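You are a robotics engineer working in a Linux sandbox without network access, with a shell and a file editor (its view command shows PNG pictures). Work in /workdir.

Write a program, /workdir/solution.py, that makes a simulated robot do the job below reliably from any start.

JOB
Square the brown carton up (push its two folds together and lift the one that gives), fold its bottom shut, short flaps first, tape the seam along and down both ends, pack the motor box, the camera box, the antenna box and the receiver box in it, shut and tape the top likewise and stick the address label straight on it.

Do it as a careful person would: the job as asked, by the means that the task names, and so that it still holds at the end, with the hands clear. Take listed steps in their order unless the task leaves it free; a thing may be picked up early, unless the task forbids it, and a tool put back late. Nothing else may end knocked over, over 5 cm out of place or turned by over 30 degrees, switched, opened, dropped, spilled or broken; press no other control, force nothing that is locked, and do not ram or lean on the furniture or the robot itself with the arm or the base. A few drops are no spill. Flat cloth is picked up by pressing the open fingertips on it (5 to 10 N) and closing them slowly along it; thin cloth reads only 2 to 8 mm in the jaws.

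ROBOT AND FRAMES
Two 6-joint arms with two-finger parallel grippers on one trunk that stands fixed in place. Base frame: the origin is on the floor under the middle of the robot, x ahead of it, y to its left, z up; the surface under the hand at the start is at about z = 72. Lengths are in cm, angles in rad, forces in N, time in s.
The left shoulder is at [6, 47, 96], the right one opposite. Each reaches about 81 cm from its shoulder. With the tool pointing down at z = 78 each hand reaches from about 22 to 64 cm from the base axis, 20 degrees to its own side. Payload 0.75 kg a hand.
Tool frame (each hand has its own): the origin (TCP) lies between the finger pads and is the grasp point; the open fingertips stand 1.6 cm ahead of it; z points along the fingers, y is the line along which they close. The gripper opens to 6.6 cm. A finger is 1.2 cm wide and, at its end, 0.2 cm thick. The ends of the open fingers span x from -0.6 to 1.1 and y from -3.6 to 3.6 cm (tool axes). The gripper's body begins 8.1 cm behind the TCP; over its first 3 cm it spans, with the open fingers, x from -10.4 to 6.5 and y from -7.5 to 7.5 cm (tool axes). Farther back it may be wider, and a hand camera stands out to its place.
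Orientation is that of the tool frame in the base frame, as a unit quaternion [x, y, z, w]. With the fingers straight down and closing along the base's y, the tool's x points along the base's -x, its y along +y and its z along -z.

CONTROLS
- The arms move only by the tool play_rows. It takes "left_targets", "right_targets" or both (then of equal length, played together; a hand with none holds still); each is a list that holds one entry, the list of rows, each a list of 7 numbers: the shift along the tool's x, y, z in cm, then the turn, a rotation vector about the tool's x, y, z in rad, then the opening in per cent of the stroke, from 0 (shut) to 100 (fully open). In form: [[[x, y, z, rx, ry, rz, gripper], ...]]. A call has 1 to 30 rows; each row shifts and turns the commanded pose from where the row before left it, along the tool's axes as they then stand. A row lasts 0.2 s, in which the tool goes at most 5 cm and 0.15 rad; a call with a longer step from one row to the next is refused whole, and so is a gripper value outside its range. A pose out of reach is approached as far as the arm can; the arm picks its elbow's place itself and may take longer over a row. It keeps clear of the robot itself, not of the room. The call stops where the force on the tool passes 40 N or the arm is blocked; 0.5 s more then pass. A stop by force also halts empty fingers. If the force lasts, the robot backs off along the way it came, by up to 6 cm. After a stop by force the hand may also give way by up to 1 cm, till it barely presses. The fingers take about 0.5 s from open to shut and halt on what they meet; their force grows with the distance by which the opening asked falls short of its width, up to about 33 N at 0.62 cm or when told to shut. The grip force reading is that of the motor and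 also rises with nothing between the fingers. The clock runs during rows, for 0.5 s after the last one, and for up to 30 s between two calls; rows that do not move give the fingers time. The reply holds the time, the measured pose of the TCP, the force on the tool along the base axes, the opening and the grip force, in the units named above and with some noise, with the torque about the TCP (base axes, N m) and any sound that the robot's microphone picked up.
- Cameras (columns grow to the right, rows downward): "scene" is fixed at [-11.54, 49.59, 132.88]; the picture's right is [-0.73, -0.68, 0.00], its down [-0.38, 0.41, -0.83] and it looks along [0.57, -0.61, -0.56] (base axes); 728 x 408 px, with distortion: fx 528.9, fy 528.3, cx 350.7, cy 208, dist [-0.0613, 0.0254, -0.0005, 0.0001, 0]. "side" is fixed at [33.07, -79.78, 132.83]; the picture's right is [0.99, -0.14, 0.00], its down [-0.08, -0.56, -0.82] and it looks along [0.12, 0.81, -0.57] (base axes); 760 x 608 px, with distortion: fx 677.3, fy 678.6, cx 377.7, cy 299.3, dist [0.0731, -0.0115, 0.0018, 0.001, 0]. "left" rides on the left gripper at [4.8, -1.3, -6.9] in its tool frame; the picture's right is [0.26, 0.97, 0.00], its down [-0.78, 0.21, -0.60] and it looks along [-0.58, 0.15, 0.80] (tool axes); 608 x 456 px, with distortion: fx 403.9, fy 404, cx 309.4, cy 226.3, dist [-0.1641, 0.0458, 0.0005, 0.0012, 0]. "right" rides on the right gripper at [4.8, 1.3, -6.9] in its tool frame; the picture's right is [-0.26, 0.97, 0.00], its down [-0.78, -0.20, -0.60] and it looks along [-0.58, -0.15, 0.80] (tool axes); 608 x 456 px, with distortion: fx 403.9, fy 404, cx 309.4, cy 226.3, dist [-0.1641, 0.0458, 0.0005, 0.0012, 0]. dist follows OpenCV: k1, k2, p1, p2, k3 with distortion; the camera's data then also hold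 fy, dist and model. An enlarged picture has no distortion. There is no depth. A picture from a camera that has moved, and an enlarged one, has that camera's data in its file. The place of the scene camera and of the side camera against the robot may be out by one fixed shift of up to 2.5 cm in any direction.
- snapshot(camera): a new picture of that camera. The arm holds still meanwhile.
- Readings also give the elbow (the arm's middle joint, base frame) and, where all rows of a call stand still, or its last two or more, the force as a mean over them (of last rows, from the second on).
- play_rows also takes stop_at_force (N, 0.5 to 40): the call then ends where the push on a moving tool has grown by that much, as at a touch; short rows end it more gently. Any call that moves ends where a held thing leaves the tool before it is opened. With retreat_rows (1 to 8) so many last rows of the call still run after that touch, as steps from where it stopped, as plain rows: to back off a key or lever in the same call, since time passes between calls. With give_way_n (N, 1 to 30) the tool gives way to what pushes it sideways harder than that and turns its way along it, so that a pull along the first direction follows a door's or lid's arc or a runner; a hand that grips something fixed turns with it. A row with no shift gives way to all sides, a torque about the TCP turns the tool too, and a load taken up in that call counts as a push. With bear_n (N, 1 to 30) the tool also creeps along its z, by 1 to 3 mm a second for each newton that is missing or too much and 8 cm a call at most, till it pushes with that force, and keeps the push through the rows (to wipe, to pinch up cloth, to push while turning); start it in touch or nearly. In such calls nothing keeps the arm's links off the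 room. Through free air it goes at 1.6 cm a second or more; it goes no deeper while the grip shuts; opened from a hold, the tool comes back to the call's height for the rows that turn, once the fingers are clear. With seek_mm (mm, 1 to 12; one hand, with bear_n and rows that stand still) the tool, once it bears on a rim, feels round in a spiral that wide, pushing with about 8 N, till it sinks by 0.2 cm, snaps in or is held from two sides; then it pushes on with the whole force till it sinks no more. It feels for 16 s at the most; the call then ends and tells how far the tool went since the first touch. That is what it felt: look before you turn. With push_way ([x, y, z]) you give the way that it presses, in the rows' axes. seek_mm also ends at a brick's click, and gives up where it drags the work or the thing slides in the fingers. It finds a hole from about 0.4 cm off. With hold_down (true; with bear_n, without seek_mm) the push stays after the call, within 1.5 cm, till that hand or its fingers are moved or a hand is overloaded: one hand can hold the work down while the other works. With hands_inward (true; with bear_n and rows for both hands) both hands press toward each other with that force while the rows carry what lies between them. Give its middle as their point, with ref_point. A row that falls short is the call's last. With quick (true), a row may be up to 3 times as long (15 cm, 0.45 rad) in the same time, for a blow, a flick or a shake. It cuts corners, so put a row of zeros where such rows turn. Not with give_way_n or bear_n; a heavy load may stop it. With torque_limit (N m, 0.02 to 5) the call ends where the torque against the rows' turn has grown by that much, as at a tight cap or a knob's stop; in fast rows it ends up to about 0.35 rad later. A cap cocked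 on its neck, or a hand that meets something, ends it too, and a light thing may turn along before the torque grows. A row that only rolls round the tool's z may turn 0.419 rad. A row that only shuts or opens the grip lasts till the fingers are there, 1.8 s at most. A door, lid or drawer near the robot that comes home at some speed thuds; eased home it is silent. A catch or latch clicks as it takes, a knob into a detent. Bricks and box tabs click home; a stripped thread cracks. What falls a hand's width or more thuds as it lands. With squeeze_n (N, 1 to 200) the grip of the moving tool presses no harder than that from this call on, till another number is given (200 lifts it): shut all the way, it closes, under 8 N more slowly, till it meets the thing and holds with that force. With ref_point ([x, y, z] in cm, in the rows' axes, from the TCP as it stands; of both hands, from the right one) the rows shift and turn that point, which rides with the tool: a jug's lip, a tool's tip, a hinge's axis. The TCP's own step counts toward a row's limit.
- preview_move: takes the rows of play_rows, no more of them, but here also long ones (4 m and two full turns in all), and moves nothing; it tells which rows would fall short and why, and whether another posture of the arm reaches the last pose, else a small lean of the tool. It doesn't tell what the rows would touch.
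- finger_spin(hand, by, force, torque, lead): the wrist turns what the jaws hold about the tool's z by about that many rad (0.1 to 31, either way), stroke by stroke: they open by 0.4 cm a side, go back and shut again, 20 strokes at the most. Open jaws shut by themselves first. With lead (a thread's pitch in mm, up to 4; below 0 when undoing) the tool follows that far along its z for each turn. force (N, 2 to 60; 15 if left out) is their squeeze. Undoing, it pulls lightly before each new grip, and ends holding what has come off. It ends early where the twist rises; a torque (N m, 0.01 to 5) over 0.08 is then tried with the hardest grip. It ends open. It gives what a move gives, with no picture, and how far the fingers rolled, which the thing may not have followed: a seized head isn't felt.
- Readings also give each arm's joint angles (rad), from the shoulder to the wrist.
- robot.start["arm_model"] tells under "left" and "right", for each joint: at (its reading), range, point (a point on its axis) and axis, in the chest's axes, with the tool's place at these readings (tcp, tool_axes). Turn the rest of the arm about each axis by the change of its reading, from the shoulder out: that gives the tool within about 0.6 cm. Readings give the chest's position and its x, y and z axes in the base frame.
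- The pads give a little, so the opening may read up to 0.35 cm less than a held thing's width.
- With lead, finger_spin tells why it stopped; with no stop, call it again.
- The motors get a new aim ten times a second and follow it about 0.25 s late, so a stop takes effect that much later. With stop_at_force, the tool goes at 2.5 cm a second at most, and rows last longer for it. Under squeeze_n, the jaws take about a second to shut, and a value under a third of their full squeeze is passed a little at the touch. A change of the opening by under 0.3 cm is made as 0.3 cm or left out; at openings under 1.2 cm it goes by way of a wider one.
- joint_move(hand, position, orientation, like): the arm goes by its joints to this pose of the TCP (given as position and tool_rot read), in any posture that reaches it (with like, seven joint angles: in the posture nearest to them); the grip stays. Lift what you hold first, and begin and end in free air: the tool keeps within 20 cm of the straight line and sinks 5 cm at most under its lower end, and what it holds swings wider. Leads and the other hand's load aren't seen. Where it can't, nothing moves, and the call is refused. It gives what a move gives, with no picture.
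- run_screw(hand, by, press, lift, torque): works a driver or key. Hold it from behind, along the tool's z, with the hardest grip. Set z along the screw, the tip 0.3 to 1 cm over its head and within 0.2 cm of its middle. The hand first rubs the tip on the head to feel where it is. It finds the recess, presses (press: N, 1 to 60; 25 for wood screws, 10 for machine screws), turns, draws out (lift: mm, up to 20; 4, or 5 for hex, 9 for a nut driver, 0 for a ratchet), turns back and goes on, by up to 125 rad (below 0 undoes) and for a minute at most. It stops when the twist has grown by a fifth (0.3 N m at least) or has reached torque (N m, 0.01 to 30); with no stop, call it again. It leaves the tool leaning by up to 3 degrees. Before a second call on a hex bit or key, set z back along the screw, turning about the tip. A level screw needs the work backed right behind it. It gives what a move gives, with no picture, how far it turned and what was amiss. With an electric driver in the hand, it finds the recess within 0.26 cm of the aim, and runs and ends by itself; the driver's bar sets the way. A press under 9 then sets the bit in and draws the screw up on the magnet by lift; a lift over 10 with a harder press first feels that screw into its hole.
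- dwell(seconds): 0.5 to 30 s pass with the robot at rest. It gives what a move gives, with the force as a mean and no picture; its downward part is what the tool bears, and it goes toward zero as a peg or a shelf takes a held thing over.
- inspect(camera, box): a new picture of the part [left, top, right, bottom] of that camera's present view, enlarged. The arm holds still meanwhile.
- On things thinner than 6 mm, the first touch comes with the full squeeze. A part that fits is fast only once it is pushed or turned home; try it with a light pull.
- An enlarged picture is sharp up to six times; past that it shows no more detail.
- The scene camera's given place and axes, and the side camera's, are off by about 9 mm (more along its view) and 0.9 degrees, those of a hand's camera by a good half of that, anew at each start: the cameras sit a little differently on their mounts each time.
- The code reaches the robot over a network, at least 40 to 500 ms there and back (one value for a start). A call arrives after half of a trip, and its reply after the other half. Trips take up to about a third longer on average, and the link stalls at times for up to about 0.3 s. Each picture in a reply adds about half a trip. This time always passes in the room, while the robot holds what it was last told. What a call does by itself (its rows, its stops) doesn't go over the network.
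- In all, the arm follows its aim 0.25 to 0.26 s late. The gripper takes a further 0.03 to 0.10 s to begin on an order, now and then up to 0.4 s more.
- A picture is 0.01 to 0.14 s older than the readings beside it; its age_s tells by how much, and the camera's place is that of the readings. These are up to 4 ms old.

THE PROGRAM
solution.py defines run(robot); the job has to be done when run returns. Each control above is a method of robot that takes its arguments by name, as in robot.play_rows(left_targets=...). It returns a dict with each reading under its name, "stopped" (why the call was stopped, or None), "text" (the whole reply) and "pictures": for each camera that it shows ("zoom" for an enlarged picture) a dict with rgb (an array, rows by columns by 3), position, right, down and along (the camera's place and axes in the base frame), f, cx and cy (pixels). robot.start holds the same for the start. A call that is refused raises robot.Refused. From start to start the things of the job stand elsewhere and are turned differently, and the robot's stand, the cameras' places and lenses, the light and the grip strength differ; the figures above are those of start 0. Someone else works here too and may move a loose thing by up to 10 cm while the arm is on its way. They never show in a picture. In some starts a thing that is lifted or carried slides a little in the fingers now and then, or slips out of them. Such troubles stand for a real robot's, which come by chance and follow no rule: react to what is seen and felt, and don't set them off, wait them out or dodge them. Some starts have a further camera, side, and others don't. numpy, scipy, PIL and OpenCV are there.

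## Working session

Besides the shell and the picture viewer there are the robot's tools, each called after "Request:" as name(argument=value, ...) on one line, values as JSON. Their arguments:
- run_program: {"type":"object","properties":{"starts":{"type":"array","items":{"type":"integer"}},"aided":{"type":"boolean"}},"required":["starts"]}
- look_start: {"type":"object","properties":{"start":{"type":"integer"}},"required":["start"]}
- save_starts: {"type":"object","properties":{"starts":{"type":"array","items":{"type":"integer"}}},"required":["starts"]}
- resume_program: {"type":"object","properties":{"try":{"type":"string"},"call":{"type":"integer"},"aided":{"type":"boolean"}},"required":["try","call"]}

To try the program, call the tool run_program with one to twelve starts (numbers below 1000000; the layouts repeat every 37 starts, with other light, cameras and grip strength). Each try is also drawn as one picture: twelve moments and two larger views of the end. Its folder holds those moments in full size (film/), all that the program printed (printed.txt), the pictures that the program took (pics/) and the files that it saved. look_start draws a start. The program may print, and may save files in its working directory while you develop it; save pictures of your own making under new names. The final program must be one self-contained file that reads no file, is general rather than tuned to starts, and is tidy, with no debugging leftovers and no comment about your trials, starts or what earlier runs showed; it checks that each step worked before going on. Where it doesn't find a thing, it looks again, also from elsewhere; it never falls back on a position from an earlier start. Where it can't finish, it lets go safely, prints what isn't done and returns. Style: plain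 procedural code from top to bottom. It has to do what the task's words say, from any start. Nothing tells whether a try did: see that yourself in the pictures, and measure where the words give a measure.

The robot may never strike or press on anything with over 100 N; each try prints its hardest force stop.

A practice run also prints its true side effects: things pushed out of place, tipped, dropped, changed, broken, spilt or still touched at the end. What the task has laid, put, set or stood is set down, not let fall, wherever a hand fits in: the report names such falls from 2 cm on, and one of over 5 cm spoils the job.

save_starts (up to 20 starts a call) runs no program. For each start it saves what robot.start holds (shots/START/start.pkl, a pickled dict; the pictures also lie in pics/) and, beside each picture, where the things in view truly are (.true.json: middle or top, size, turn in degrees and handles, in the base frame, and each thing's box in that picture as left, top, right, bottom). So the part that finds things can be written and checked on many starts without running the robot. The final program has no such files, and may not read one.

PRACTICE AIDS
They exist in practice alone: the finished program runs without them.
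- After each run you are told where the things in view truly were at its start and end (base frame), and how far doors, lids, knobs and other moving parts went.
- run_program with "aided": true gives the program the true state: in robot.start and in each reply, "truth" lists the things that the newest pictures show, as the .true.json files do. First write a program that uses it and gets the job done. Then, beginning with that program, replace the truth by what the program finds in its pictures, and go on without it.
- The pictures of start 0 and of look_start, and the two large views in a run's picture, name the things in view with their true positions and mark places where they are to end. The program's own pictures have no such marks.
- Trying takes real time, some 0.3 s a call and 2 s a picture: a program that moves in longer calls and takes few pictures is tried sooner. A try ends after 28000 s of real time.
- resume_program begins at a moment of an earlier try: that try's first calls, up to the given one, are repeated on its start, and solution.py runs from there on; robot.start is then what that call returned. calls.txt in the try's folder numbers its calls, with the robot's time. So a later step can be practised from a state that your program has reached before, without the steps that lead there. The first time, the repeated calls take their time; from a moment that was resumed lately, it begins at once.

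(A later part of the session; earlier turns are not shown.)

```bash
cd /workdir; cat src/6_square.py; ls runs/149_start1021/ runs/149_start1021/film; ls runs/149_start1021/pics | grep png | sed -n 30,75p | tr '\n' ' '; grep -v "play_rows\|snapshot" runs/149_start1021/calls.txt | head; grep -c . runs/149_start1021/calls.txt
```

```text
# ---------------------------------------------------------------- squaring the carton up

PIVOT, SWING, FRONT_WALL = 11.0, 14.9, 7.6
OVERFOLD = 135


def locate_flat_carton():
    middle = JOB["flat carton"][0]
    locate("carton", lambda views, radius: find_flat_carton(views, middle, radius), HANDS, middle, 46)
    middle, yaw = JOB["flat carton"]
    x, y, _ = middle - FRONT_WALL * heading(yaw)
    JOB["carton"] = dict(x=x, y=y, yaw=yaw, lying=True, shear=2, **UNFOLDED)


def locate_carton(*free):
    """Look at the carton with the free hands; returns its middle and u."""
    middle, axes = carton_frame(JOB["carton"])
    line = None if JOB["carton"]["lying"] else axes[:, 0] * np.sign(-axes[1, 0])
    locate("carton", partial(find_carton, free), [hand for hand in HANDS if not busy(hand)], middle, 42, line)
    return carton_frame(JOB["carton"])[0], heading(JOB["carton"]["yaw"])


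def carton_foot():
    """The point of the table under the carton's lowest wall or its bottom, and u."""
    return vec(JOB["carton"]["x"], JOB["carton"]["y"], TABLE), heading(JOB["carton"]["yaw"])


def stop_pose(foot, u, back=0.0, lean=32):
    """The left hand's shut fingertips at the left fold of the carton whose lower wall has its middle at `foot`."""
    return foot - (PIVOT + 0.2 + back) * u + 0.15 * Z, frame(u * sin(lean) - Z * cos(lean), -u)


def right_fold(foot, u, shear):
    return foot + (PIVOT + SWING * cos(shear)) * u + (CARD + SWING * sin(shear)) * Z


def lift_pose(foot, u, shear, back=0.0):
    """The right hand's fingertips side by side, their edges on the right fold."""
    return right_fold(foot, u, shear) + (0.4 + back) * u - 0.55 * Z, frame(-u * sin(24) - Z * cos(24), np.cross(u, Z))


def astride_pose(foot, u, shear, back=0.0, down=0.7):
    """The right hand astride the right fold: one finger on the wall below it and the other on the wall above."""
    tool = frame(-u * sin(28) - Z * cos(28), -u)
    return right_fold(foot, u, shear) + back * u - down * Z + tool @ vec(0, 1.8, np.interp(shear, (60, 90), (1, 0))), tool


def clamp_pose(hand, point, u, roll, tilt, back=0.0):
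    """Fingertips on an end wall, on the line through a point; at roll 0 the hand's back camera is up, at 90 away from the robot."""
    s = SIDE[hand]
    return point + s * (LENGTH / 2 - 0.2 + back) * u, frame(-s * u * cos(tilt) - Z * sin(tilt), -s * turn(u, -roll) @ np.cross(Z, u))


def sheet_room(middle, yaw):
    """How far the flat carton stays from the things round it when it lies at a place."""
    return gap(np.vstack([centre + skin(-half, half, 2) @ axes.T for centre, axes, half in flat_carton(*middle[:2], yaw)]), ("table", "carton"))


def squaring_room(middle, yaw):
    """How much room the carton and the hands have to square it up at a place."""
    u = heading(yaw)
    foot = middle - FRONT_WALL * u
    folded = carton_faces(dict(x=foot[0], y=foot[1], yaw=yaw, lying=True, shear=OVERFOLD, **UNFOLDED))
    edges = np.linspace(folded, np.roll(folded, 1, axis=1), 9).reshape(-1, 3)
    rooms = [gap(edges, ("table", "carton")), 2 * sheet_room(middle, yaw),
             clearance("left", [stop_pose(foot, u, 1.5), stop_pose(foot, u, -1), stop_pose(foot, u, 1.5, 45)], 0, ("carton",)),
             clearance("right", [lift_pose(foot, u, shear, 1.5) for shear in (2, 20, 50, 88)], 2.4, ("carton",)),
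             clearance("right", [astride_pose(foot, u, shear, 2) for shear in (25, 60, 100, OVERFOLD)], 3.6, ("carton",))]
    rooms += [clearance(hand, [clamp_pose(hand, foot + 7.8 * Z, u, 12, 7, back) for back in (0, 3)], 0, ("carton",)) for hand in HANDS]
    return min(rooms)


def pressing(hand, point, place):
    """The pose in which a hand's shut fingertips bear on a point of the flat carton when that lies at a place."""
    middle, yaw = place
    tip = middle + turn(Z, yaw) @ point
    outward = unit((tip - shoulder(hand)) * (1, 1, 0))
    lean = np.interp(norm(tip - shoulder(hand)), (57, 66), (0, 14))
    return tip, frame(outward * sin(lean) - Z * cos(lean), np.cross(Z, outward))


def drag(points, places):
    """Slide the flat carton through places; `points` tells for one or both hands where they bear on it."""
    poses = [{hand: pressing(hand, point, place) for hand, point in points.items()} for place in places]
    travel({hand: (inverse(hand, *above(*poses[0][hand], 5)) if hand in points else REST, 0) for hand in HANDS})
    move({hand: at(tip + 1.2 * Z) for hand, (tip, _) in poses[0].items()})
    settle(*points, within=0.4)
    stages = [{hand: at(tip, push=-5 * Z) for hand, (tip, _) in poses[0].items()}] * 2
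    for before, after in zip(poses, poses[1:]):
        stages.append({hand: at(tip, tool, push=3 * unit(tip - before[hand][0]) - 5 * Z) for hand, (tip, tool) in after.items()})
    move(*stages, speed=1.2)
    move({hand: at(push=NONE) for hand in points}, {hand: at(*above(*poses[-1][hand], 5)) for hand in points})


def drag_toward(goal, turned):
    """Slide the flat carton toward a place, as far as the left hand reaches and the way is free; it may turn only half as far as the hands."""
    middle, yaw = JOB["flat carton"]
    askew, least, ways = abs(turned - yaw) > 6, min(sheet_room(middle, yaw) - 0.1, 0.3), []
    for aside, v in itertools.product((0, 3, 6, -4, -8) if askew else (0, -4, -8), (0, -4.5, 4.5, -9, 9)):
        point, places = vec(-15, v, 0.8), []
        for k in np.linspace(0, 1, 7):
            place = middle + (goal + aside * Y - middle) * k, yaw + (turned - yaw) * k
            tip, tool = pressing("left", point, place)
            if (tip[0] < 31 or clearance("left", [(tip, tool), above(tip, tool, 5)], 0, ("carton",)) < 1
                    or sheet_room(place[0], (yaw + place[1]) / 2) < least):
                break
            places.append(place)
        ways.append((places, point))
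    places, point = max(ways, key=lambda way: len(way[0]))
    if len(places) >= 3:
        return drag({"left": point, "right": vec(7, 0, 1.15)}, places)
    toward = vec(39.5 - middle[0], 5, 0) if askew else np.minimum(goal - middle, (9, 5, 0))
    drag({"right": vec(1, 0, 1.15)}, [(middle + unit(toward) * max(norm(toward), 2.5) * k, yaw) for k in (0, 0.2, 1)])


def place_flat_carton():
    """Slide the flat carton to where it lies across the robot with room all round, also if it ends a little off the aim."""
    goals = [(vec(x, y, TABLE), yaw) for x in (39.5, 37.5, 36, 41.5) for y in range(-10, -35, -2) for yaw in (-90, -83, -97)]
    rooms = [min(squaring_room(place, yaw), squaring_room(place + (1, -1.5, 0), yaw - 3) + 0.5, 3) for place, yaw in goals]
    for tries in range(8):
        locate_flat_carton()
        middle, yaw = JOB["flat carton"]
        if abs(yaw + 90) < 13 and 34.7 < middle[0] < 46 and squaring_room(middle, yaw) > min(1.5, max(rooms) - 0.7) - 0.15 * tries:
            return
        merits = [clear - 0.04 * norm(place - middle) - 0.15 * abs(place[0] - 39.5) - 0.04 * abs(turned + 90)
                  for clear, (place, turned) in zip(rooms, goals)]
        drag_toward(*goals[np.argmax(merits)])
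    raise Trouble("the flat carton does not slide to where there is room")


def open_carton():
    """Push the two folds together and lift the right one till the walls stand upright; returns whether it gave.

    It gives only when the fingertips bear on the cut edge of the card, so their height is taken from a touch on the table.
    """
    foot, u = carton_foot()
    starts = {"left": stop_pose(foot, u, 0.9), "right": lift_pose(foot, u, 2, 1.3)}
    reach({hand: at(*above(*start, 7), opening) for (hand, start), opening in zip(starts.items(), (0, 2.4))})
    move({hand: at(tip + 1.5 * Z) for hand, (tip, _) in starts.items()})
    settle(*HANDS)
    move({hand: at(tip - 0.45 * Z) for hand, (tip, _) in starts.items()}, speed=0.6)
    stop, start = (tip + (pose(hand)[0] - tip) * Z for hand, (tip, _) in starts.items())
    rise = 0.16
    for _ in range(4):
        move({"left": at(stop + 0.05 * Z, push=NONE), "right": at(start + rise * Z, push=NONE)}, {"right": at(start + rise * Z - 0.7 * u)})
        settle("right", within=0.06)
        move({"right": at(start + rise * Z - 3 * u)}, {"left": at(push=3 * u), "right": at(push=-3 * u)}, speed=0.6)
        error = (pose("right")[0] - start)[2] - 0.24
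        if abs(error) < 0.11:
            break
        rise -= 0.8 * error
    span = norm(pose("right")[0] - pose("left")[0])
    nose = pose("right")[0] - 0.6 * u - right_fold(foot, u, 2)

    def stages(shears, forces):
        tips = [right_fold(foot, u, shear) + nose for shear in shears]
        return [{"left": at(push=force * u), "right": at(tip, push=force * unit(stop - tip))} for tip, force in zip(tips, forces)]

    move(*stages((2, 6, 12, 18, 24, 32, 40), (10, 14, 15, 12, 9, 6, 4)), speed=0.7)
    gave = 1.1 < span - norm(pose("right")[0] - pose("left")[0]) < 3.6
    if gave:
        move(*stages(range(48, 89, 8), [4] * 6), *stages(range(80, 23, -8), [1] * 8), speed=1.3)
    else:
        move(*stages((30, 15, 4), (3, 3, 1)), speed=1.3)
    move({hand: at(aim(hand)[0] + 2.5 * SIDE[hand] * u + Z, push=NONE) for hand in HANDS})
    return gave


def raise_carton():
    """Push the half-open carton just past upright against the left hand and bear down on it with the right."""
    (foot, u), shear = carton_foot(), JOB["carton"]["shear"]
    reach({"left": at(*above(*stop_pose(foot, u, 1, 45), 7), 0), "right": at(*above(*astride_pose(foot, u, shear, 2), 6), 3.6)})
    move({"left": at(stop_pose(foot, u, 0.7)[0] + 1.5 * Z), "right": at(*above(*astride_pose(foot, u, shear, 2), 1))})
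    settle(*HANDS)
    foot = foot - 0.5 * u
    move({"left": at(stop_pose(foot, u, 0.2)[0], push=-2 * Z), "right": at(*astride_pose(foot, u, shear, 2))}, speed=0.7)
    move(*[{"left": at(push=4 * u - 2 * Z),
            "right": at(*astride_pose(foot, u, angle, -0.3), push=-5 * u - np.interp(angle, (75, 97), (2, 11)) * Z)}
           for angle in np.linspace(shear, 97, 9)], speed=1.1)
    move({"left": at(push=NONE), "right": at(push=-4 * u - 13 * Z)}, speed=0.6)
    shift("left", -8 * u + 14 * Z)
    set_carton(x=foot[0], y=foot[1], shear=97)


def overfold_carton():
    """Fold the carton over the other way, so that it springs back nearer to square."""
    if JOB["carton"]["shear"] < 70:
        raise_carton()
    else:
        (foot, u), shear = carton_foot(), JOB["carton"]["shear"]
        reach({"right": at(*above(*astride_pose(foot, u, shear, 1.5), 4), 3.6)})
        move({"right": at(*astride_pose(foot, u, shear, 0.6, 0))}, {"right": at(*astride_pose(foot, u, shear, 0.3, 0.5), push=-8 * Z)}, speed=0.8)
    (foot, u), shear = carton_foot(), JOB["carton"]["shear"]
    over = [at(*astride_pose(foot, u, angle, np.interp(angle, (97, 120), (0, 1)), 0.6), push=-np.interp(angle, (102, 125), (13, 5)) * Z)
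            for angle in np.linspace(shear + 3, OVERFOLD, 10)]
    back = [at(*astride_pose(foot, u, angle, 1.4 + (OVERFOLD - angle) / 30, 0.8 - (OVERFOLD - angle) / 40), push=NONE)
            for angle in range(OVERFOLD - 5, 84, -10)]
    crease = [at(push=-12 * Z)] * 25
    move(*[{"right": target} for target in over + crease + back + [at(back[-1][0] + 5 * u + 3 * Z)]], speed=1.4)
    set_carton(shear=85)


def open_up():
    for _ in range(5):
        place_flat_carton()
        if open_carton():
            return set_carton(shear=30)
    raise Trouble("the carton's fold does not give")


def square_up():
    for least in (88.5, 88.5, 88, 87, 86, 86, 86):
        locate_carton("shear")
        if JOB["carton"]["shear"] > least:
            return
        overfold_carton()
    raise Trouble("the carton does not stay square")


runs/149_start1021/:
calls.txt
film
film.png
pics
printed.txt
solution.py

runs/149_start1021/film:
00_0s.png
01_68s.png
02_108s.png
03_156s.png
04_238s.png
05_333s.png
06_463s.png
07_646s.png
08_885s.png
09_1040s.png
10_1219s.png
11_1371s.png
107_right.png 115_left.png 116_right.png 138_left.png 139_right.png 155_left.png 156_right.png 170_left.png 171_right.png 182_left.png 183_right.png 186_left.png 187_right.png 197_left.png 198_right.png 210_left.png 211_right.png 220_left.png 221_right.png 223_left.png 224_right.png 232_right.png 235_right.png 247_right.png 274_right.png 276_left.png 277_right.png 292_left.png 293_right.png 305_left.png 306_right.png 316_right.png 318_right.png 328_right.png 353_right.png 355_left.png 356_right.png 367_left.png 368_right.png 382_left.png 383_right.png 385_left.png 386_right.png 396_left.png 397_right.png 399_right.png 685
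```

```bash
cd /workdir; ls runs/149_start1021/pics | grep png | sed -n 20,32p | tr '\n' ' '; sed -n 100,142p runs/149_start1021/calls.txt | awk '{printf "%s:%s:%s  ",$1,$2,substr($4,1,1)}'; python3 - <<'P'
import cv2,glob,numpy as np
fs=[f'runs/149_start1021/pics/{n}.png' for n in ('115_left','116_right','138_left','139_right')]+['runs/149_start1021/film/03_156s.png','runs/149_start1021/film/04_238s.png']
ims=[cv2.resize(cv2.imread(f),(420,315),interpolation=cv2.INTER_AREA) for f in fs]
for f,i in zip(fs,ims): cv2.putText(i,f[-13:],(4,16),0,0.5,(0,255,255),1)
cv2.imwrite('dev/o.png',np.vstack([np.hstack(ims[i:i+3]) for i in range(0,6,3)]))
P
```

```text
029_right.png 032_left.png 036_left.png 052_left.png 056_left.png 072_left.png 074_left.png 089_left.png 091_left.png 106_left.png 107_right.png 115_left.png 116_right.png 100:195.1:p  101:196.3:p  102:197.1:p  103:197.9:p  104:198.7:p  105:200.6:p  106:201.8:p  107:202.6:p  108:203.4:p  109:204.2:p  110:206.1:p  111:207.2:p  112:209.3:p  113:211.3:p  114:225.2:p  115:225.3:s  116:225.4:s  117:229.3:p  118:230.3:p  119:231.3:p  120:232.7:p  121:233.7:p  122:234.5:p  123:235.3:p  124:236.1:p  125:237.9:p  126:242.5:p  127:248.7:p  128:249.5:p  129:253.3:p  130:253.4:s  131:253.5:s  132:257.9:p  133:258.9:p  134:259.7:p  135:260.6:p  136:261.8:p  137:267.9:p  138:268.9:p  139:270.7:p  140:277.3:p  141:283.9:p  142:286.8:p  
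```

View /workdir/dev/o.png

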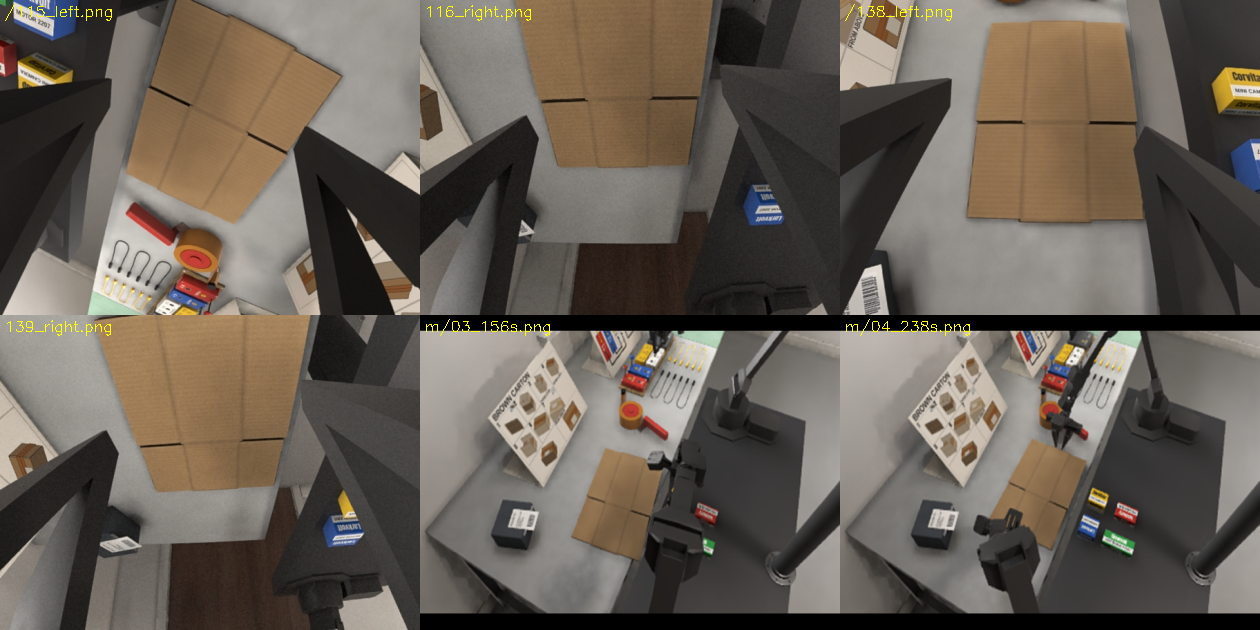

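```bash
cd /workdir; dev/mk; cp solution.py bak/final_153.py; cp -r src bak/src_2112; diff bak/final_149.py solution.py
```

```text
final build 2182 lines; 2 prints
21:10:09
990c990
<                 and gap(sight[2:], ("carton", "gun")) > 1):
---
>                 and gap(sight[2:], ("carton", "gun", "unseen")) > 1):
1030c1030
<             locate(name, lambda views, _: find(views, middle, radius), [hand], middle, 42)
---
>             locate(name, lambda more, _: find(views + more, middle, radius) or find(more, middle, radius), [hand], middle, 36)
2144a2145
>     attempt(locate_gun)
```

Request:
run_program(starts=[1029,1030,1031,1032,1033,1034,1035,1039,1043,1049,1050,1057])

```text
start 1029: the program ran to its end; ended at 1421 s after 718 calls; force stops 0; side effects: none; picture: runs/153_start1029/film.png
truly, at the start (base frame, cm): brown carton middle [44.8, -22.3, 72.2], turned -105.0 degrees; motor box middle [30.1, 12.2, 74.0], turned -19.0 degrees; brown carton inside top [40.5, -21.2, 79.8], turned -105.0 degrees; camera box middle [28.5, -8.6, 73.8], turned -156.0 degrees; antenna box middle [41.2, 8.0, 73.4], turned 21.0 degrees; receiver box middle [38.9, -3.8, 73.2], turned -128.0 degrees; address label middle [51.8, 5.3, 79.5], turned -81.0 degrees; brown carton front bottom flap middle [36.2, -20.1, 72.2], turned to 0.0 degrees (shut 90.0, open 0.0); brown carton left bottom flap middle [37.5, -16.8, 72.8], turned to 0.0 degrees (shut 90.0, open 0.0); brown carton back bottom flap middle [32.4, -34.6, 73.1], turned to 0.0 degrees (shut 90.0, open 0.0); brown carton left wall middle [45.7, -18.9, 72.8], turned to 2.0 degrees (shut 90.0, open 0.0); brown carton back wall middle [41.0, -36.8, 73.1], turned to 178.0 degrees (shut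 90.0, open 0.0); brown carton right bottom flap middle [31.9, -38.1, 72.4], turned to -0.0 degrees (shut 90.0, open 0.0); brown carton right wall middle [40.1, -40.2, 72.4], turned to 2.0 degrees (shut 90.0, open 0.0); brown carton left top flap middle [53.9, -21.1, 72.8], turned to 0.0 degrees (shut 90.0, open 0.0); brown carton front top flap middle [53.4, -24.6, 72.2], turned to 0.0 degrees (shut 90.0, open 0.0)
truly, at the end (base frame, cm): brown carton middle [44.8, -17.5, 77.2], turned -89.0 degrees; motor box middle [41.0, -16.0, 74.6], turned -94.0 degrees; brown carton inside top [37.2, -17.7, 72.8], turned -89.0 degrees; camera box middle [33.7, -16.3, 74.4], turned 89.0 degrees; antenna box middle [41.1, -23.5, 74.1], turned 86.0 degrees; receiver box middle [34.6, -22.9, 73.9], turned 91.0 degrees; address label middle [33.8, -17.0, 82.5], turned -178.0 degrees; brown carton right top flap middle [37.3, -25.2, 81.8], turned to 92.3 degrees (shut 90.0, open 0.0); brown carton right wall middle [37.4, -29.0, 77.2], turned to 89.3 degrees (shut 90.0, open 0.0); brown carton back top flap middle [33.3, -18.0, 82.3], turned to 90.5 degrees (shut 90.0, open 0.0); brown carton front top flap middle [41.0, -17.6, 82.3], turned to 90.3 degrees (shut 90.0, open 0.0); brown carton back wall middle [29.5, -18.0, 77.2], turned to 90.7 degrees (shut 90.0, open 0.0); brown carton left top flap middle [37.0, -10.4, 81.7], turned to 93.0 degrees (shut 90.0, open 0.0); red tape gun middle [41.7, -59.2, 74.9], turned -1.0 degrees; brown carton back bottom flap middle [33.3, -18.0, 72.2], turned to 90.0 degrees (shut 90.0, open 0.0); brown carton front bottom flap middle [41.0, -17.6, 72.2], turned to 90.0 degrees (shut 90.0, open 0.0)
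truly, parts that move: brown carton front bottom flap turns from 90 (shut) to 0 (open) degrees: 0 at the start, 0 to 90.6 on the way, 90 at the end; brown carton left bottom flap turns from 90 (shut) to 0 (open) degrees: 0 at the start, 0 to 172 on the way, 89.7 at the end; brown carton back bottom flap turns from 90 (shut) to 0 (open) degrees: 0 at the start, 0 to 90.7 on the way, 90 at the end; brown carton left wall turns from 90 (shut) to 0 (open) degrees: 2 at the start, 2 to 135 on the way, 89.3 at the end; brown carton back wall turns from 90 (shut) to 0 (open) degrees: 178 at the start, 45 to 178 on the way, 90.7 at the end; brown carton right bottom flap turns from 90 (shut) to 0 (open) degrees: -0 at the start, -0 to 172 on the way, 89.7 at the end; brown carton right wall turns from 90 (shut) to 0 (open) degrees: 2 at the start, 2 to 135 on the way, 89.3 at the end; brown carton left top flap turns from 90 (shut) to 0 (open) degrees: 0 at the start, -0.3 to 172 on the way, 93 at the end

start 1030: the program ran to its end; ended at 755 s after 356 calls; force stops 0; side effects: ct motor is still touched; ct camera is still touched; ct antenna is still touched; ct receiver is still touched; picture: runs/153_start1030/film.png
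truly, at the start (base frame, cm): brown carton middle [41.9, -12.6, 72.2], turned -102.0 degrees; motor box middle [29.5, 21.0, 74.0], turned -163.0 degrees; brown carton inside top [37.5, -11.6, 79.8], turned -102.0 degrees; camera box middle [29.7, 10.4, 73.8], turned -130.0 degrees; antenna box middle [60.0, 3.0, 73.4], turned 52.0 degrees; receiver box middle [42.7, 7.4, 73.2], turned 85.0 degrees; address label middle [53.5, 18.1, 79.5], turned -91.0 degrees; label feeder middle [57.3, 18.1, 75.7], turned -91.0 degrees; brown carton back wall middle [38.7, -27.2, 73.1], turned to 178.0 degrees (shut 90.0, open 0.0); brown carton back bottom flap middle [30.0, -25.3, 73.1], turned to 0.0 degrees (shut 90.0, open 0.0); brown carton left wall middle [42.7, -9.1, 72.8], turned to 2.0 degrees (shut 90.0, open 0.0); brown carton front bottom flap middle [33.2, -10.7, 72.2], turned to 0.0 degrees (shut 90.0, open 0.0); brown carton left bottom flap middle [34.4, -7.3, 72.8], turned to 0.0 degrees (shut 90.0, open 0.0); brown carton right wall middle [37.9, -30.7, 72.4], turned to 2.0 degrees (shut 90.0, open 0.0); brown carton right bottom flap middle [29.6, -28.8, 72.4], turned to -0.0 degrees (shut 90.0, open 0.0); brown carton back top flap middle [47.4, -29.1, 73.1], turned to 0.0 degrees (shut 90.0, open 0.0)
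truly, at the end (base frame, cm): brown carton middle [47.3, -10.2, 84.6], turned 89.0 degrees; motor box middle [14.0, 4.8, 85.3], turned -178.0 degrees; brown carton inside top [39.6, -10.2, 89.1], turned 89.0 degrees; camera box middle [4.1, 4.8, 85.1], turned 180.0 degrees; antenna box middle [4.0, -14.2, 84.7], turned -179.0 degrees; receiver box middle [4.2, -4.8, 84.5], turned -1.0 degrees; address label middle [53.5, 18.1, 79.5], turned -91.0 degrees; brown carton right bottom flap middle [39.6, -2.7, 89.0], turned to 95.2 degrees (shut 90.0, open 0.0); brown carton right wall middle [39.7, 1.1, 84.6], turned to 89.1 degrees (shut 90.0, open 0.0); brown carton back bottom flap middle [35.8, -9.9, 89.7], turned to 90.6 degrees (shut 90.0, open 0.0); brown carton front bottom flap middle [43.5, -10.2, 89.7], turned to 90.3 degrees (shut 90.0, open 0.0); brown carton back wall middle [31.9, -9.9, 84.6], turned to 90.9 degrees (shut 90.0, open 0.0); brown carton left bottom flap middle [39.6, -17.4, 89.1], turned to 93.3 degrees (shut 90.0, open 0.0); brown carton right top flap middle [39.7, 1.1, 76.2], turned to -0.0 degrees (shut 90.0, open 0.0); brown carton left wall middle [39.5, -21.2, 84.6], turned to 89.1 degrees (shut 90.0, open 0.0); brown carton back top flap middle [32.1, -9.9, 75.8], turned to 2.0 degrees (shut 90.0, open 0.0)
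truly, parts that move: brown carton back wall turns from 90 (shut) to 0 (open) degrees: 178 at the start, 45 to 178 on the way, 90.9 at the end; brown carton back bottom flap turns from 90 (shut) to 0 (open) degrees: 0 at the start, 0 to 90.7 on the way, 90.6 at the end; brown carton left wall turns from 90 (shut) to 0 (open) degrees: 2 at the start, 2 to 135 on the way, 89.1 at the end; brown carton front bottom flap turns from 90 (shut) to 0 (open) degrees: 0 at the start, 0 to 90.6 on the way, 90.3 at the end; brown carton left bottom flap turns from 90 (shut) to 0 (open) degrees: 0 at the start, 0 to 172 on the way, 93.3 at the end; brown carton right wall turns from 90 (shut) to 0 (open) degrees: 2 at the start, 2 to 135 on the way, 89.1 at the end; brown carton right bottom flap turns from 90 (shut) to 0 (open) degrees: -0 at the start, -0 to 172 on the way, 95.2 at the end; brown carton back top flap turns from 90 (shut) to 0 (open) degrees: 0 at the start, -3.2 to 2 on the way, 2 at the end
tape half: stopped in row 14 (right hand): the held thing left the tool; the commanded pose is now the measured one
tape half: the tape gun is not to be seen
tape half: the tape gun is no longer where it was
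tape half: the tape gun is not to be seen
Stopped, because the tape gun is not to be seen. Not done: taping the bottom, packing the boxes, shutting the top, taping the top, sticking the label on.

start 1031: the program ran to its end; ended at 1396 s after 689 calls; force stops 0; side effects: none; picture: runs/153_start1031/film.png
truly, at the start (base frame, cm): brown carton middle [44.8, -23.0, 72.2], turned -56.0 degrees; motor box middle [31.5, 18.0, 74.0], turned -165.0 degrees; brown carton inside top [41.1, -25.5, 79.8], turned -56.0 degrees; camera box middle [46.2, 0.7, 73.8], turned -65.0 degrees; antenna box middle [45.5, 16.8, 73.4], turned -25.0 degrees; receiver box middle [36.0, -0.9, 73.2], turned -157.0 degrees; address label middle [61.3, 9.5, 79.5], turned -62.0 degrees; brown carton left bottom flap middle [35.8, -24.9, 72.8], turned to 0.0 degrees (shut 90.0, open 0.0); brown carton front bottom flap middle [37.4, -28.0, 72.2], turned to 0.0 degrees (shut 90.0, open 0.0); brown carton left wall middle [42.8, -20.1, 72.8], turned to 2.0 degrees (shut 90.0, open 0.0); brown carton back bottom flap middle [45.9, -40.4, 73.1], turned to 0.0 degrees (shut 90.0, open 0.0); brown carton back wall middle [53.2, -35.4, 73.1], turned to 178.0 degrees (shut 90.0, open 0.0); brown carton right bottom flap middle [48.2, -43.1, 72.4], turned to -0.0 degrees (shut 90.0, open 0.0); brown carton left top flap middle [49.8, -15.3, 72.8], turned to 0.0 degrees (shut 90.0, open 0.0); brown carton right wall middle [55.2, -38.3, 72.4], turned to 2.0 degrees (shut 90.0, open 0.0); brown carton front top flap middle [52.1, -18.0, 72.2], turned to 0.0 degrees (shut 90.0, open 0.0)
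truly, at the end (base frame, cm): brown carton middle [47.8, -14.3, 77.2], turned -88.0 degrees; motor box middle [44.1, -12.6, 74.6], turned -2.0 degrees; brown carton inside top [40.1, -14.6, 72.8], turned -88.0 degrees; camera box middle [36.8, -12.8, 74.4], turned 92.0 degrees; antenna box middle [44.4, -20.6, 74.1], turned 83.0 degrees; receiver box middle [38.0, -20.2, 73.9], turned -93.0 degrees; address label middle [36.5, -14.2, 82.5], turned -179.0 degrees; brown carton right top flap middle [40.4, -22.1, 81.8], turned to 91.1 degrees (shut 90.0, open 0.0); brown carton right wall middle [40.5, -25.9, 77.2], turned to 89.2 degrees (shut 90.0, open 0.0); brown carton back top flap middle [36.2, -15.0, 82.3], turned to 90.4 degrees (shut 90.0, open 0.0); brown carton front top flap middle [44.0, -14.5, 82.3], turned to 90.3 degrees (shut 90.0, open 0.0); brown carton back wall middle [32.4, -15.1, 77.2], turned to 90.8 degrees (shut 90.0, open 0.0); brown carton right bottom flap middle [40.4, -22.1, 72.5], turned to 89.7 degrees (shut 90.0, open 0.0); brown carton left top flap middle [39.9, -7.3, 81.7], turned to 93.5 degrees (shut 90.0, open 0.0); red tape gun middle [51.4, -58.5, 74.9], turned 16.0 degrees; brown carton back bottom flap middle [36.2, -15.0, 72.2], turned to 90.0 degrees (shut 90.0, open 0.0)
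truly, parts that move: brown carton left bottom flap turns from 90 (shut) to 0 (open) degrees: 0 at the start, 0 to 172 on the way, 89.7 at the end; brown carton front bottom flap turns from 90 (shut) to 0 (open) degrees: 0 at the start, 0 to 90.5 on the way, 90 at the end; brown carton left wall turns from 90 (shut) to 0 (open) degrees: 2 at the start, 2 to 135 on the way, 89.2 at the end; brown carton back bottom flap turns from 90 (shut) to 0 (open) degrees: 0 at the start, 0 to 90.5 on the way, 90 at the end; brown carton back wall turns from 90 (shut) to 0 (open) degrees: 178 at the start, 45 to 178 on the way, 90.8 at the end; brown carton right bottom flap turns from 90 (shut) to 0 (open) degrees: -0 at the start, -0 to 172 on the way, 89.7 at the end; brown carton left top flap turns from 90 (shut) to 0 (open) degrees: 0 at the start, 0 to 172 on the way, 93.5 at the end; brown carton right wall turns from 90 (shut) to 0 (open) degrees: 2 at the start, 2 to 135 on the way, 89.2 at the end

start 1032: the program ran to its end; ended at 1499 s after 696 calls; force stops 0; side effects: none; picture: runs/153_start1032/film.png
truly, at the start (base frame, cm): brown carton middle [35.4, -11.8, 72.2], turned -88.0 degrees; motor box middle [29.4, 17.4, 74.0], turned 120.0 degrees; brown carton inside top [31.0, -11.9, 79.8], turned -88.0 degrees; camera box middle [29.0, 5.2, 73.8], turned -11.0 degrees; antenna box middle [41.5, 15.6, 73.4], turned -77.0 degrees; receiver box middle [47.5, 4.9, 73.2], turned -72.0 degrees; address label middle [56.6, 10.1, 79.5], turned -90.0 degrees; brown carton back wall middle [35.8, -26.8, 73.1], turned to 178.0 degrees (shut 90.0, open 0.0); brown carton back top flap middle [44.7, -26.5, 73.1], turned to 0.0 degrees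 (shut 90.0, open 0.0); brown carton back bottom flap middle [27.0, -27.0, 73.1], turned to 0.0 degrees (shut 90.0, open 0.0); brown carton left wall middle [35.3, -8.3, 72.8], turned to 2.0 degrees (shut 90.0, open 0.0); brown carton front top flap middle [44.3, -11.6, 72.2], turned to 0.0 degrees (shut 90.0, open 0.0); brown carton left top flap middle [43.8, -8.1, 72.8], turned to 0.0 degrees (shut 90.0, open 0.0); brown carton front bottom flap middle [26.5, -12.0, 72.2], turned to 0.0 degrees (shut 90.0, open 0.0); brown carton left bottom flap middle [26.8, -8.5, 72.8], turned to 0.0 degrees (shut 90.0, open 0.0); carton leaflet middle [70.7, -20.1, 85.3], turned -91.0 degrees
truly, at the end (base frame, cm): brown carton middle [45.9, -9.3, 77.2], turned -88.0 degrees; brown carton inside top [38.2, -9.6, 72.8], turned -88.0 degrees; camera box middle [34.9, -8.2, 74.4], turned -87.0 degrees; antenna box middle [41.9, -15.3, 74.1], turned -89.0 degrees; receiver box middle [35.7, -14.9, 73.9], turned -87.0 degrees; address label middle [34.8, -9.0, 82.5], turned -179.0 degrees; brown carton right top flap middle [38.5, -17.1, 81.9], turned to 90.0 degrees (shut 90.0, open 0.0); brown carton right wall middle [38.7, -20.9, 77.2], turned to 88.8 degrees (shut 90.0, open 0.0); red tape gun middle [44.1, -55.6, 74.9], turned -14.0 degrees; brown carton back top flap middle [34.4, -10.0, 82.3], turned to 90.3 degrees (shut 90.0, open 0.0); brown carton front top flap middle [42.1, -9.4, 82.3], turned to 90.3 degrees (shut 90.0, open 0.0); brown carton back wall middle [30.6, -10.2, 77.2], turned to 91.2 degrees (shut 90.0, open 0.0); brown carton left top flap middle [38.0, -2.3, 81.7], turned to 93.1 degrees (shut 90.0, open 0.0)
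truly, parts that move: brown carton back wall turns from 90 (shut) to 0 (open) degrees: 178 at the start, 45 to 178 on the way, 91.2 at the end; brown carton back top flap turns from 90 (shut) to 0 (open) degrees: 0 at the start, -66.2 to 90.4 on the way, 90.3 at the end; brown carton back bottom flap turns from 90 (shut) to 0 (open) degrees: 0 at the start, -0.1 to 90.4 on the way, 90 at the end; brown carton left wall turns from 90 (shut) to 0 (open) degrees: 2 at the start, 2 to 135 on the way, 88.8 at the end; brown carton front top flap turns from 90 (shut) to 0 (open) degrees: 0 at the start, -66.7 to 90.5 on the way, 90.3 at the end; brown carton left top flap turns from 90 (shut) to 0 (open) degrees: 0 at the start, 0 to 172 on the way, 93.1 at the end; brown carton front bottom flap turns from 90 (shut) to 0 (open) degrees: 0 at the start, -0.2 to 90.5 on the way, 90 at the end; brown carton left bottom flap turns from 90 (shut) to 0 (open) degrees: 0 at the start, 0 to 172 on the way, 89.7 at the end
tape half: stopped in row 7 (right hand): the held thing left the tool; the commanded pose is now the measured one
tape half: the tape does not run along the seam and down the end

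start 1033: the program ran to its end; ended at 1249 s after 580 calls; force stops 0; side effects: none; picture: runs/153_start1033/film.png
truly, at the start (base frame, cm): brown carton middle [46.2, -9.7, 72.2], turned -109.0 degrees; motor box middle [52.8, 11.9, 74.0], turned -20.0 degrees; brown carton inside top [42.0, -8.3, 79.8], turned -109.0 degrees; camera box middle [34.1, 8.5, 73.8], turned -12.0 degrees; antenna box middle [43.3, 19.1, 73.4], turned -91.0 degrees; receiver box middle [33.8, 19.1, 73.2], turned 169.0 degrees; address label middle [63.1, 15.8, 79.5], turned -84.0 degrees; brown carton front bottom flap middle [37.8, -6.8, 72.2], turned to 0.0 degrees (shut 90.0, open 0.0); brown carton left bottom flap middle [39.3, -3.6, 72.8], turned to 0.0 degrees (shut 90.0, open 0.0); brown carton back bottom flap middle [33.0, -21.0, 73.1], turned to 0.0 degrees (shut 90.0, open 0.0); brown carton left wall middle [47.4, -6.4, 72.8], turned to 2.0 degrees (shut 90.0, open 0.0); brown carton right bottom flap middle [32.2, -24.5, 72.4], turned to -0.0 degrees (shut 90.0, open 0.0); brown carton back wall middle [41.4, -23.9, 73.1], turned to 178.0 degrees (shut 90.0, open 0.0); brown carton right wall middle [40.3, -27.2, 72.4], turned to 2.0 degrees (shut 90.0, open 0.0); brown carton left top flap middle [55.4, -9.1, 72.8], turned to 0.0 degrees (shut 90.0, open 0.0); brown carton front top flap middle [54.6, -12.5, 72.2], turned to 0.0 degrees (shut 90.0, open 0.0)
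truly, at the end (base frame, cm): brown carton middle [29.7, -9.6, 77.2], turned 90.0 degrees; motor box middle [34.0, -11.5, 74.6], turned -91.0 degrees; brown carton inside top [37.3, -9.6, 72.8], turned 90.0 degrees; camera box middle [41.0, -11.3, 74.4], turned 90.0 degrees; antenna box middle [33.8, -4.1, 74.1], turned 89.0 degrees; receiver box middle [40.2, -4.5, 73.9], turned 88.0 degrees; address label middle [63.1, 15.8, 79.5], turned -84.0 degrees; brown carton right top flap middle [37.4, -2.1, 81.6], turned to 94.4 degrees (shut 90.0, open 0.0); brown carton right wall middle [37.3, 1.7, 77.2], turned to 89.5 degrees (shut 90.0, open 0.0); brown carton back top flap middle [41.2, -9.4, 82.3], turned to 90.5 degrees (shut 90.0, open 0.0); brown carton front top flap middle [33.5, -9.6, 82.3], turned to 90.7 degrees (shut 90.0, open 0.0); brown carton right bottom flap middle [37.4, -2.1, 72.5], turned to 89.7 degrees (shut 90.0, open 0.0); brown carton back wall middle [45.0, -9.4, 77.2], turned to 90.5 degrees (shut 90.0, open 0.0); brown carton left top flap middle [37.3, -16.9, 81.5], turned to 96.2 degrees (shut 90.0, open 0.0); brown carton back bottom flap middle [41.2, -9.4, 72.2], turned to 90.0 degrees (shut 90.0, open 0.0); brown carton front bottom flap middle [33.5, -9.6, 72.2], turned to 90.0 degrees (shut 90.0, open 0.0)
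truly, parts that move: brown carton front bottom flap turns from 90 (shut) to 0 (open) degrees: 0 at the start, 0 to 90.6 on the way, 90 at the end; brown carton left bottom flap turns from 90 (shut) to 0 (open) degrees: 0 at the start, 0 to 172 on the way, 89.7 at the end; brown carton back bottom flap turns from 90 (shut) to 0 (open) degrees: 0 at the start, 0 to 90.7 on the way, 90 at the end; brown carton left wall turns from 90 (shut) to 0 (open) degrees: 2 at the start, 2 to 135 on the way, 89.5 at the end; brown carton right bottom flap turns from 90 (shut) to 0 (open) degrees: -0 at the start, -0 to 172 on the way, 89.7 at the end; brown carton back wall turns from 90 (shut) to 0 (open) degrees: 178 at the start, 45 to 178 on the way, 90.5 at the end; brown carton right wall turns from 90 (shut) to 0 (open) degrees: 2 at the start, 2 to 135 on the way, 89.5 at the end; brown carton left top flap turns from 90 (shut) to 0 (open) degrees: 0 at the start, 0 to 172 on the way, 96.2 at the end
put gun back: stopped in row 5 (right hand): the held thing left the tool; the commanded pose is now the measured one
put gun back: the right hand cannot get at the tape gun
put gun back: the right hand cannot get at the tape gun
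put gun back: the right hand cannot get at the tape gun
tape half: the right hand cannot get at the tape gun
tape half: the right hand cannot get at the tape gun
tape half: the right hand cannot get at the tape gun
tape half: the right hand cannot get at the tape gun
Stopped, because the right hand cannot get at the tape gun. Not done: taping the top, sticking the label on.

start 1034: the program ran to its end; ended at 1494 s after 688 calls; force stops 1, the hardest at 43 N; side effects: none; picture: runs/153_start1034/film.png
truly, at the start (base frame, cm): brown carton middle [38.4, -4.8, 72.2], turned -81.0 degrees; motor box middle [28.6, 32.7, 74.0], turned 48.0 degrees; brown carton inside top [34.0, -5.5, 79.8], turned -81.0 degrees; camera box middle [28.7, 22.8, 73.8], turned 75.0 degrees; antenna box middle [38.7, 29.0, 73.4], turned 65.0 degrees; receiver box middle [34.1, 13.4, 73.2], turned 0.0 degrees; address label middle [50.3, 26.9, 79.5], turned -76.0 degrees; brown carton front bottom flap middle [29.6, -6.1, 72.2], turned to 0.0 degrees (shut 90.0, open 0.0); brown carton left bottom flap middle [29.5, -2.6, 72.8], turned to 0.0 degrees (shut 90.0, open 0.0); brown carton left wall middle [37.9, -1.3, 72.8], turned to 2.0 degrees (shut 90.0, open 0.0); label feeder middle [53.9, 27.9, 75.7], turned -76.0 degrees; brown carton back bottom flap middle [31.9, -20.9, 73.1], turned to 0.0 degrees (shut 90.0, open 0.0); brown carton back wall middle [40.7, -19.6, 73.1], turned to 178.0 degrees (shut 90.0, open 0.0); brown carton left top flap middle [46.3, 0.0, 72.8], turned to 0.0 degrees (shut 90.0, open 0.0); brown carton front top flap middle [47.2, -3.4, 72.2], turned to 0.0 degrees (shut 90.0, open 0.0); brown carton right bottom flap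 middle [32.8, -24.4, 72.4], turned to -0.0 degrees (shut 90.0, open 0.0)
truly, at the end (base frame, cm): brown carton middle [45.2, -7.4, 77.2], turned -89.0 degrees; motor box middle [41.1, -5.9, 74.6], turned -90.0 degrees; brown carton inside top [37.5, -7.6, 72.8], turned -89.0 degrees; camera box middle [33.7, -6.4, 74.3], turned -89.0 degrees; antenna box middle [40.7, -13.2, 74.1], turned 90.0 degrees; receiver box middle [34.6, -12.8, 73.9], turned 91.0 degrees; address label middle [33.9, -8.2, 82.5], turned -178.0 degrees; red tape gun middle [45.5, -40.9, 74.9], turned 29.0 degrees; brown carton right top flap middle [37.6, -15.1, 81.9], turned to 90.0 degrees (shut 90.0, open 0.0); brown carton right wall middle [37.8, -18.9, 77.2], turned to 89.1 degrees (shut 90.0, open 0.0); label feeder middle [54.0, 27.9, 75.7], turned -76.0 degrees; brown carton back top flap middle [33.6, -7.9, 82.3], turned to 90.3 degrees (shut 90.0, open 0.0); brown carton front top flap middle [41.3, -7.5, 82.3], turned to 90.3 degrees (shut 90.0, open 0.0); power lead middle [35.0, -64.2, 72.3]; power lead middle [41.8, -64.2, 72.3]; brown carton back wall middle [29.8, -8.0, 77.2], turned to 90.9 degrees (shut 90.0, open 0.0)
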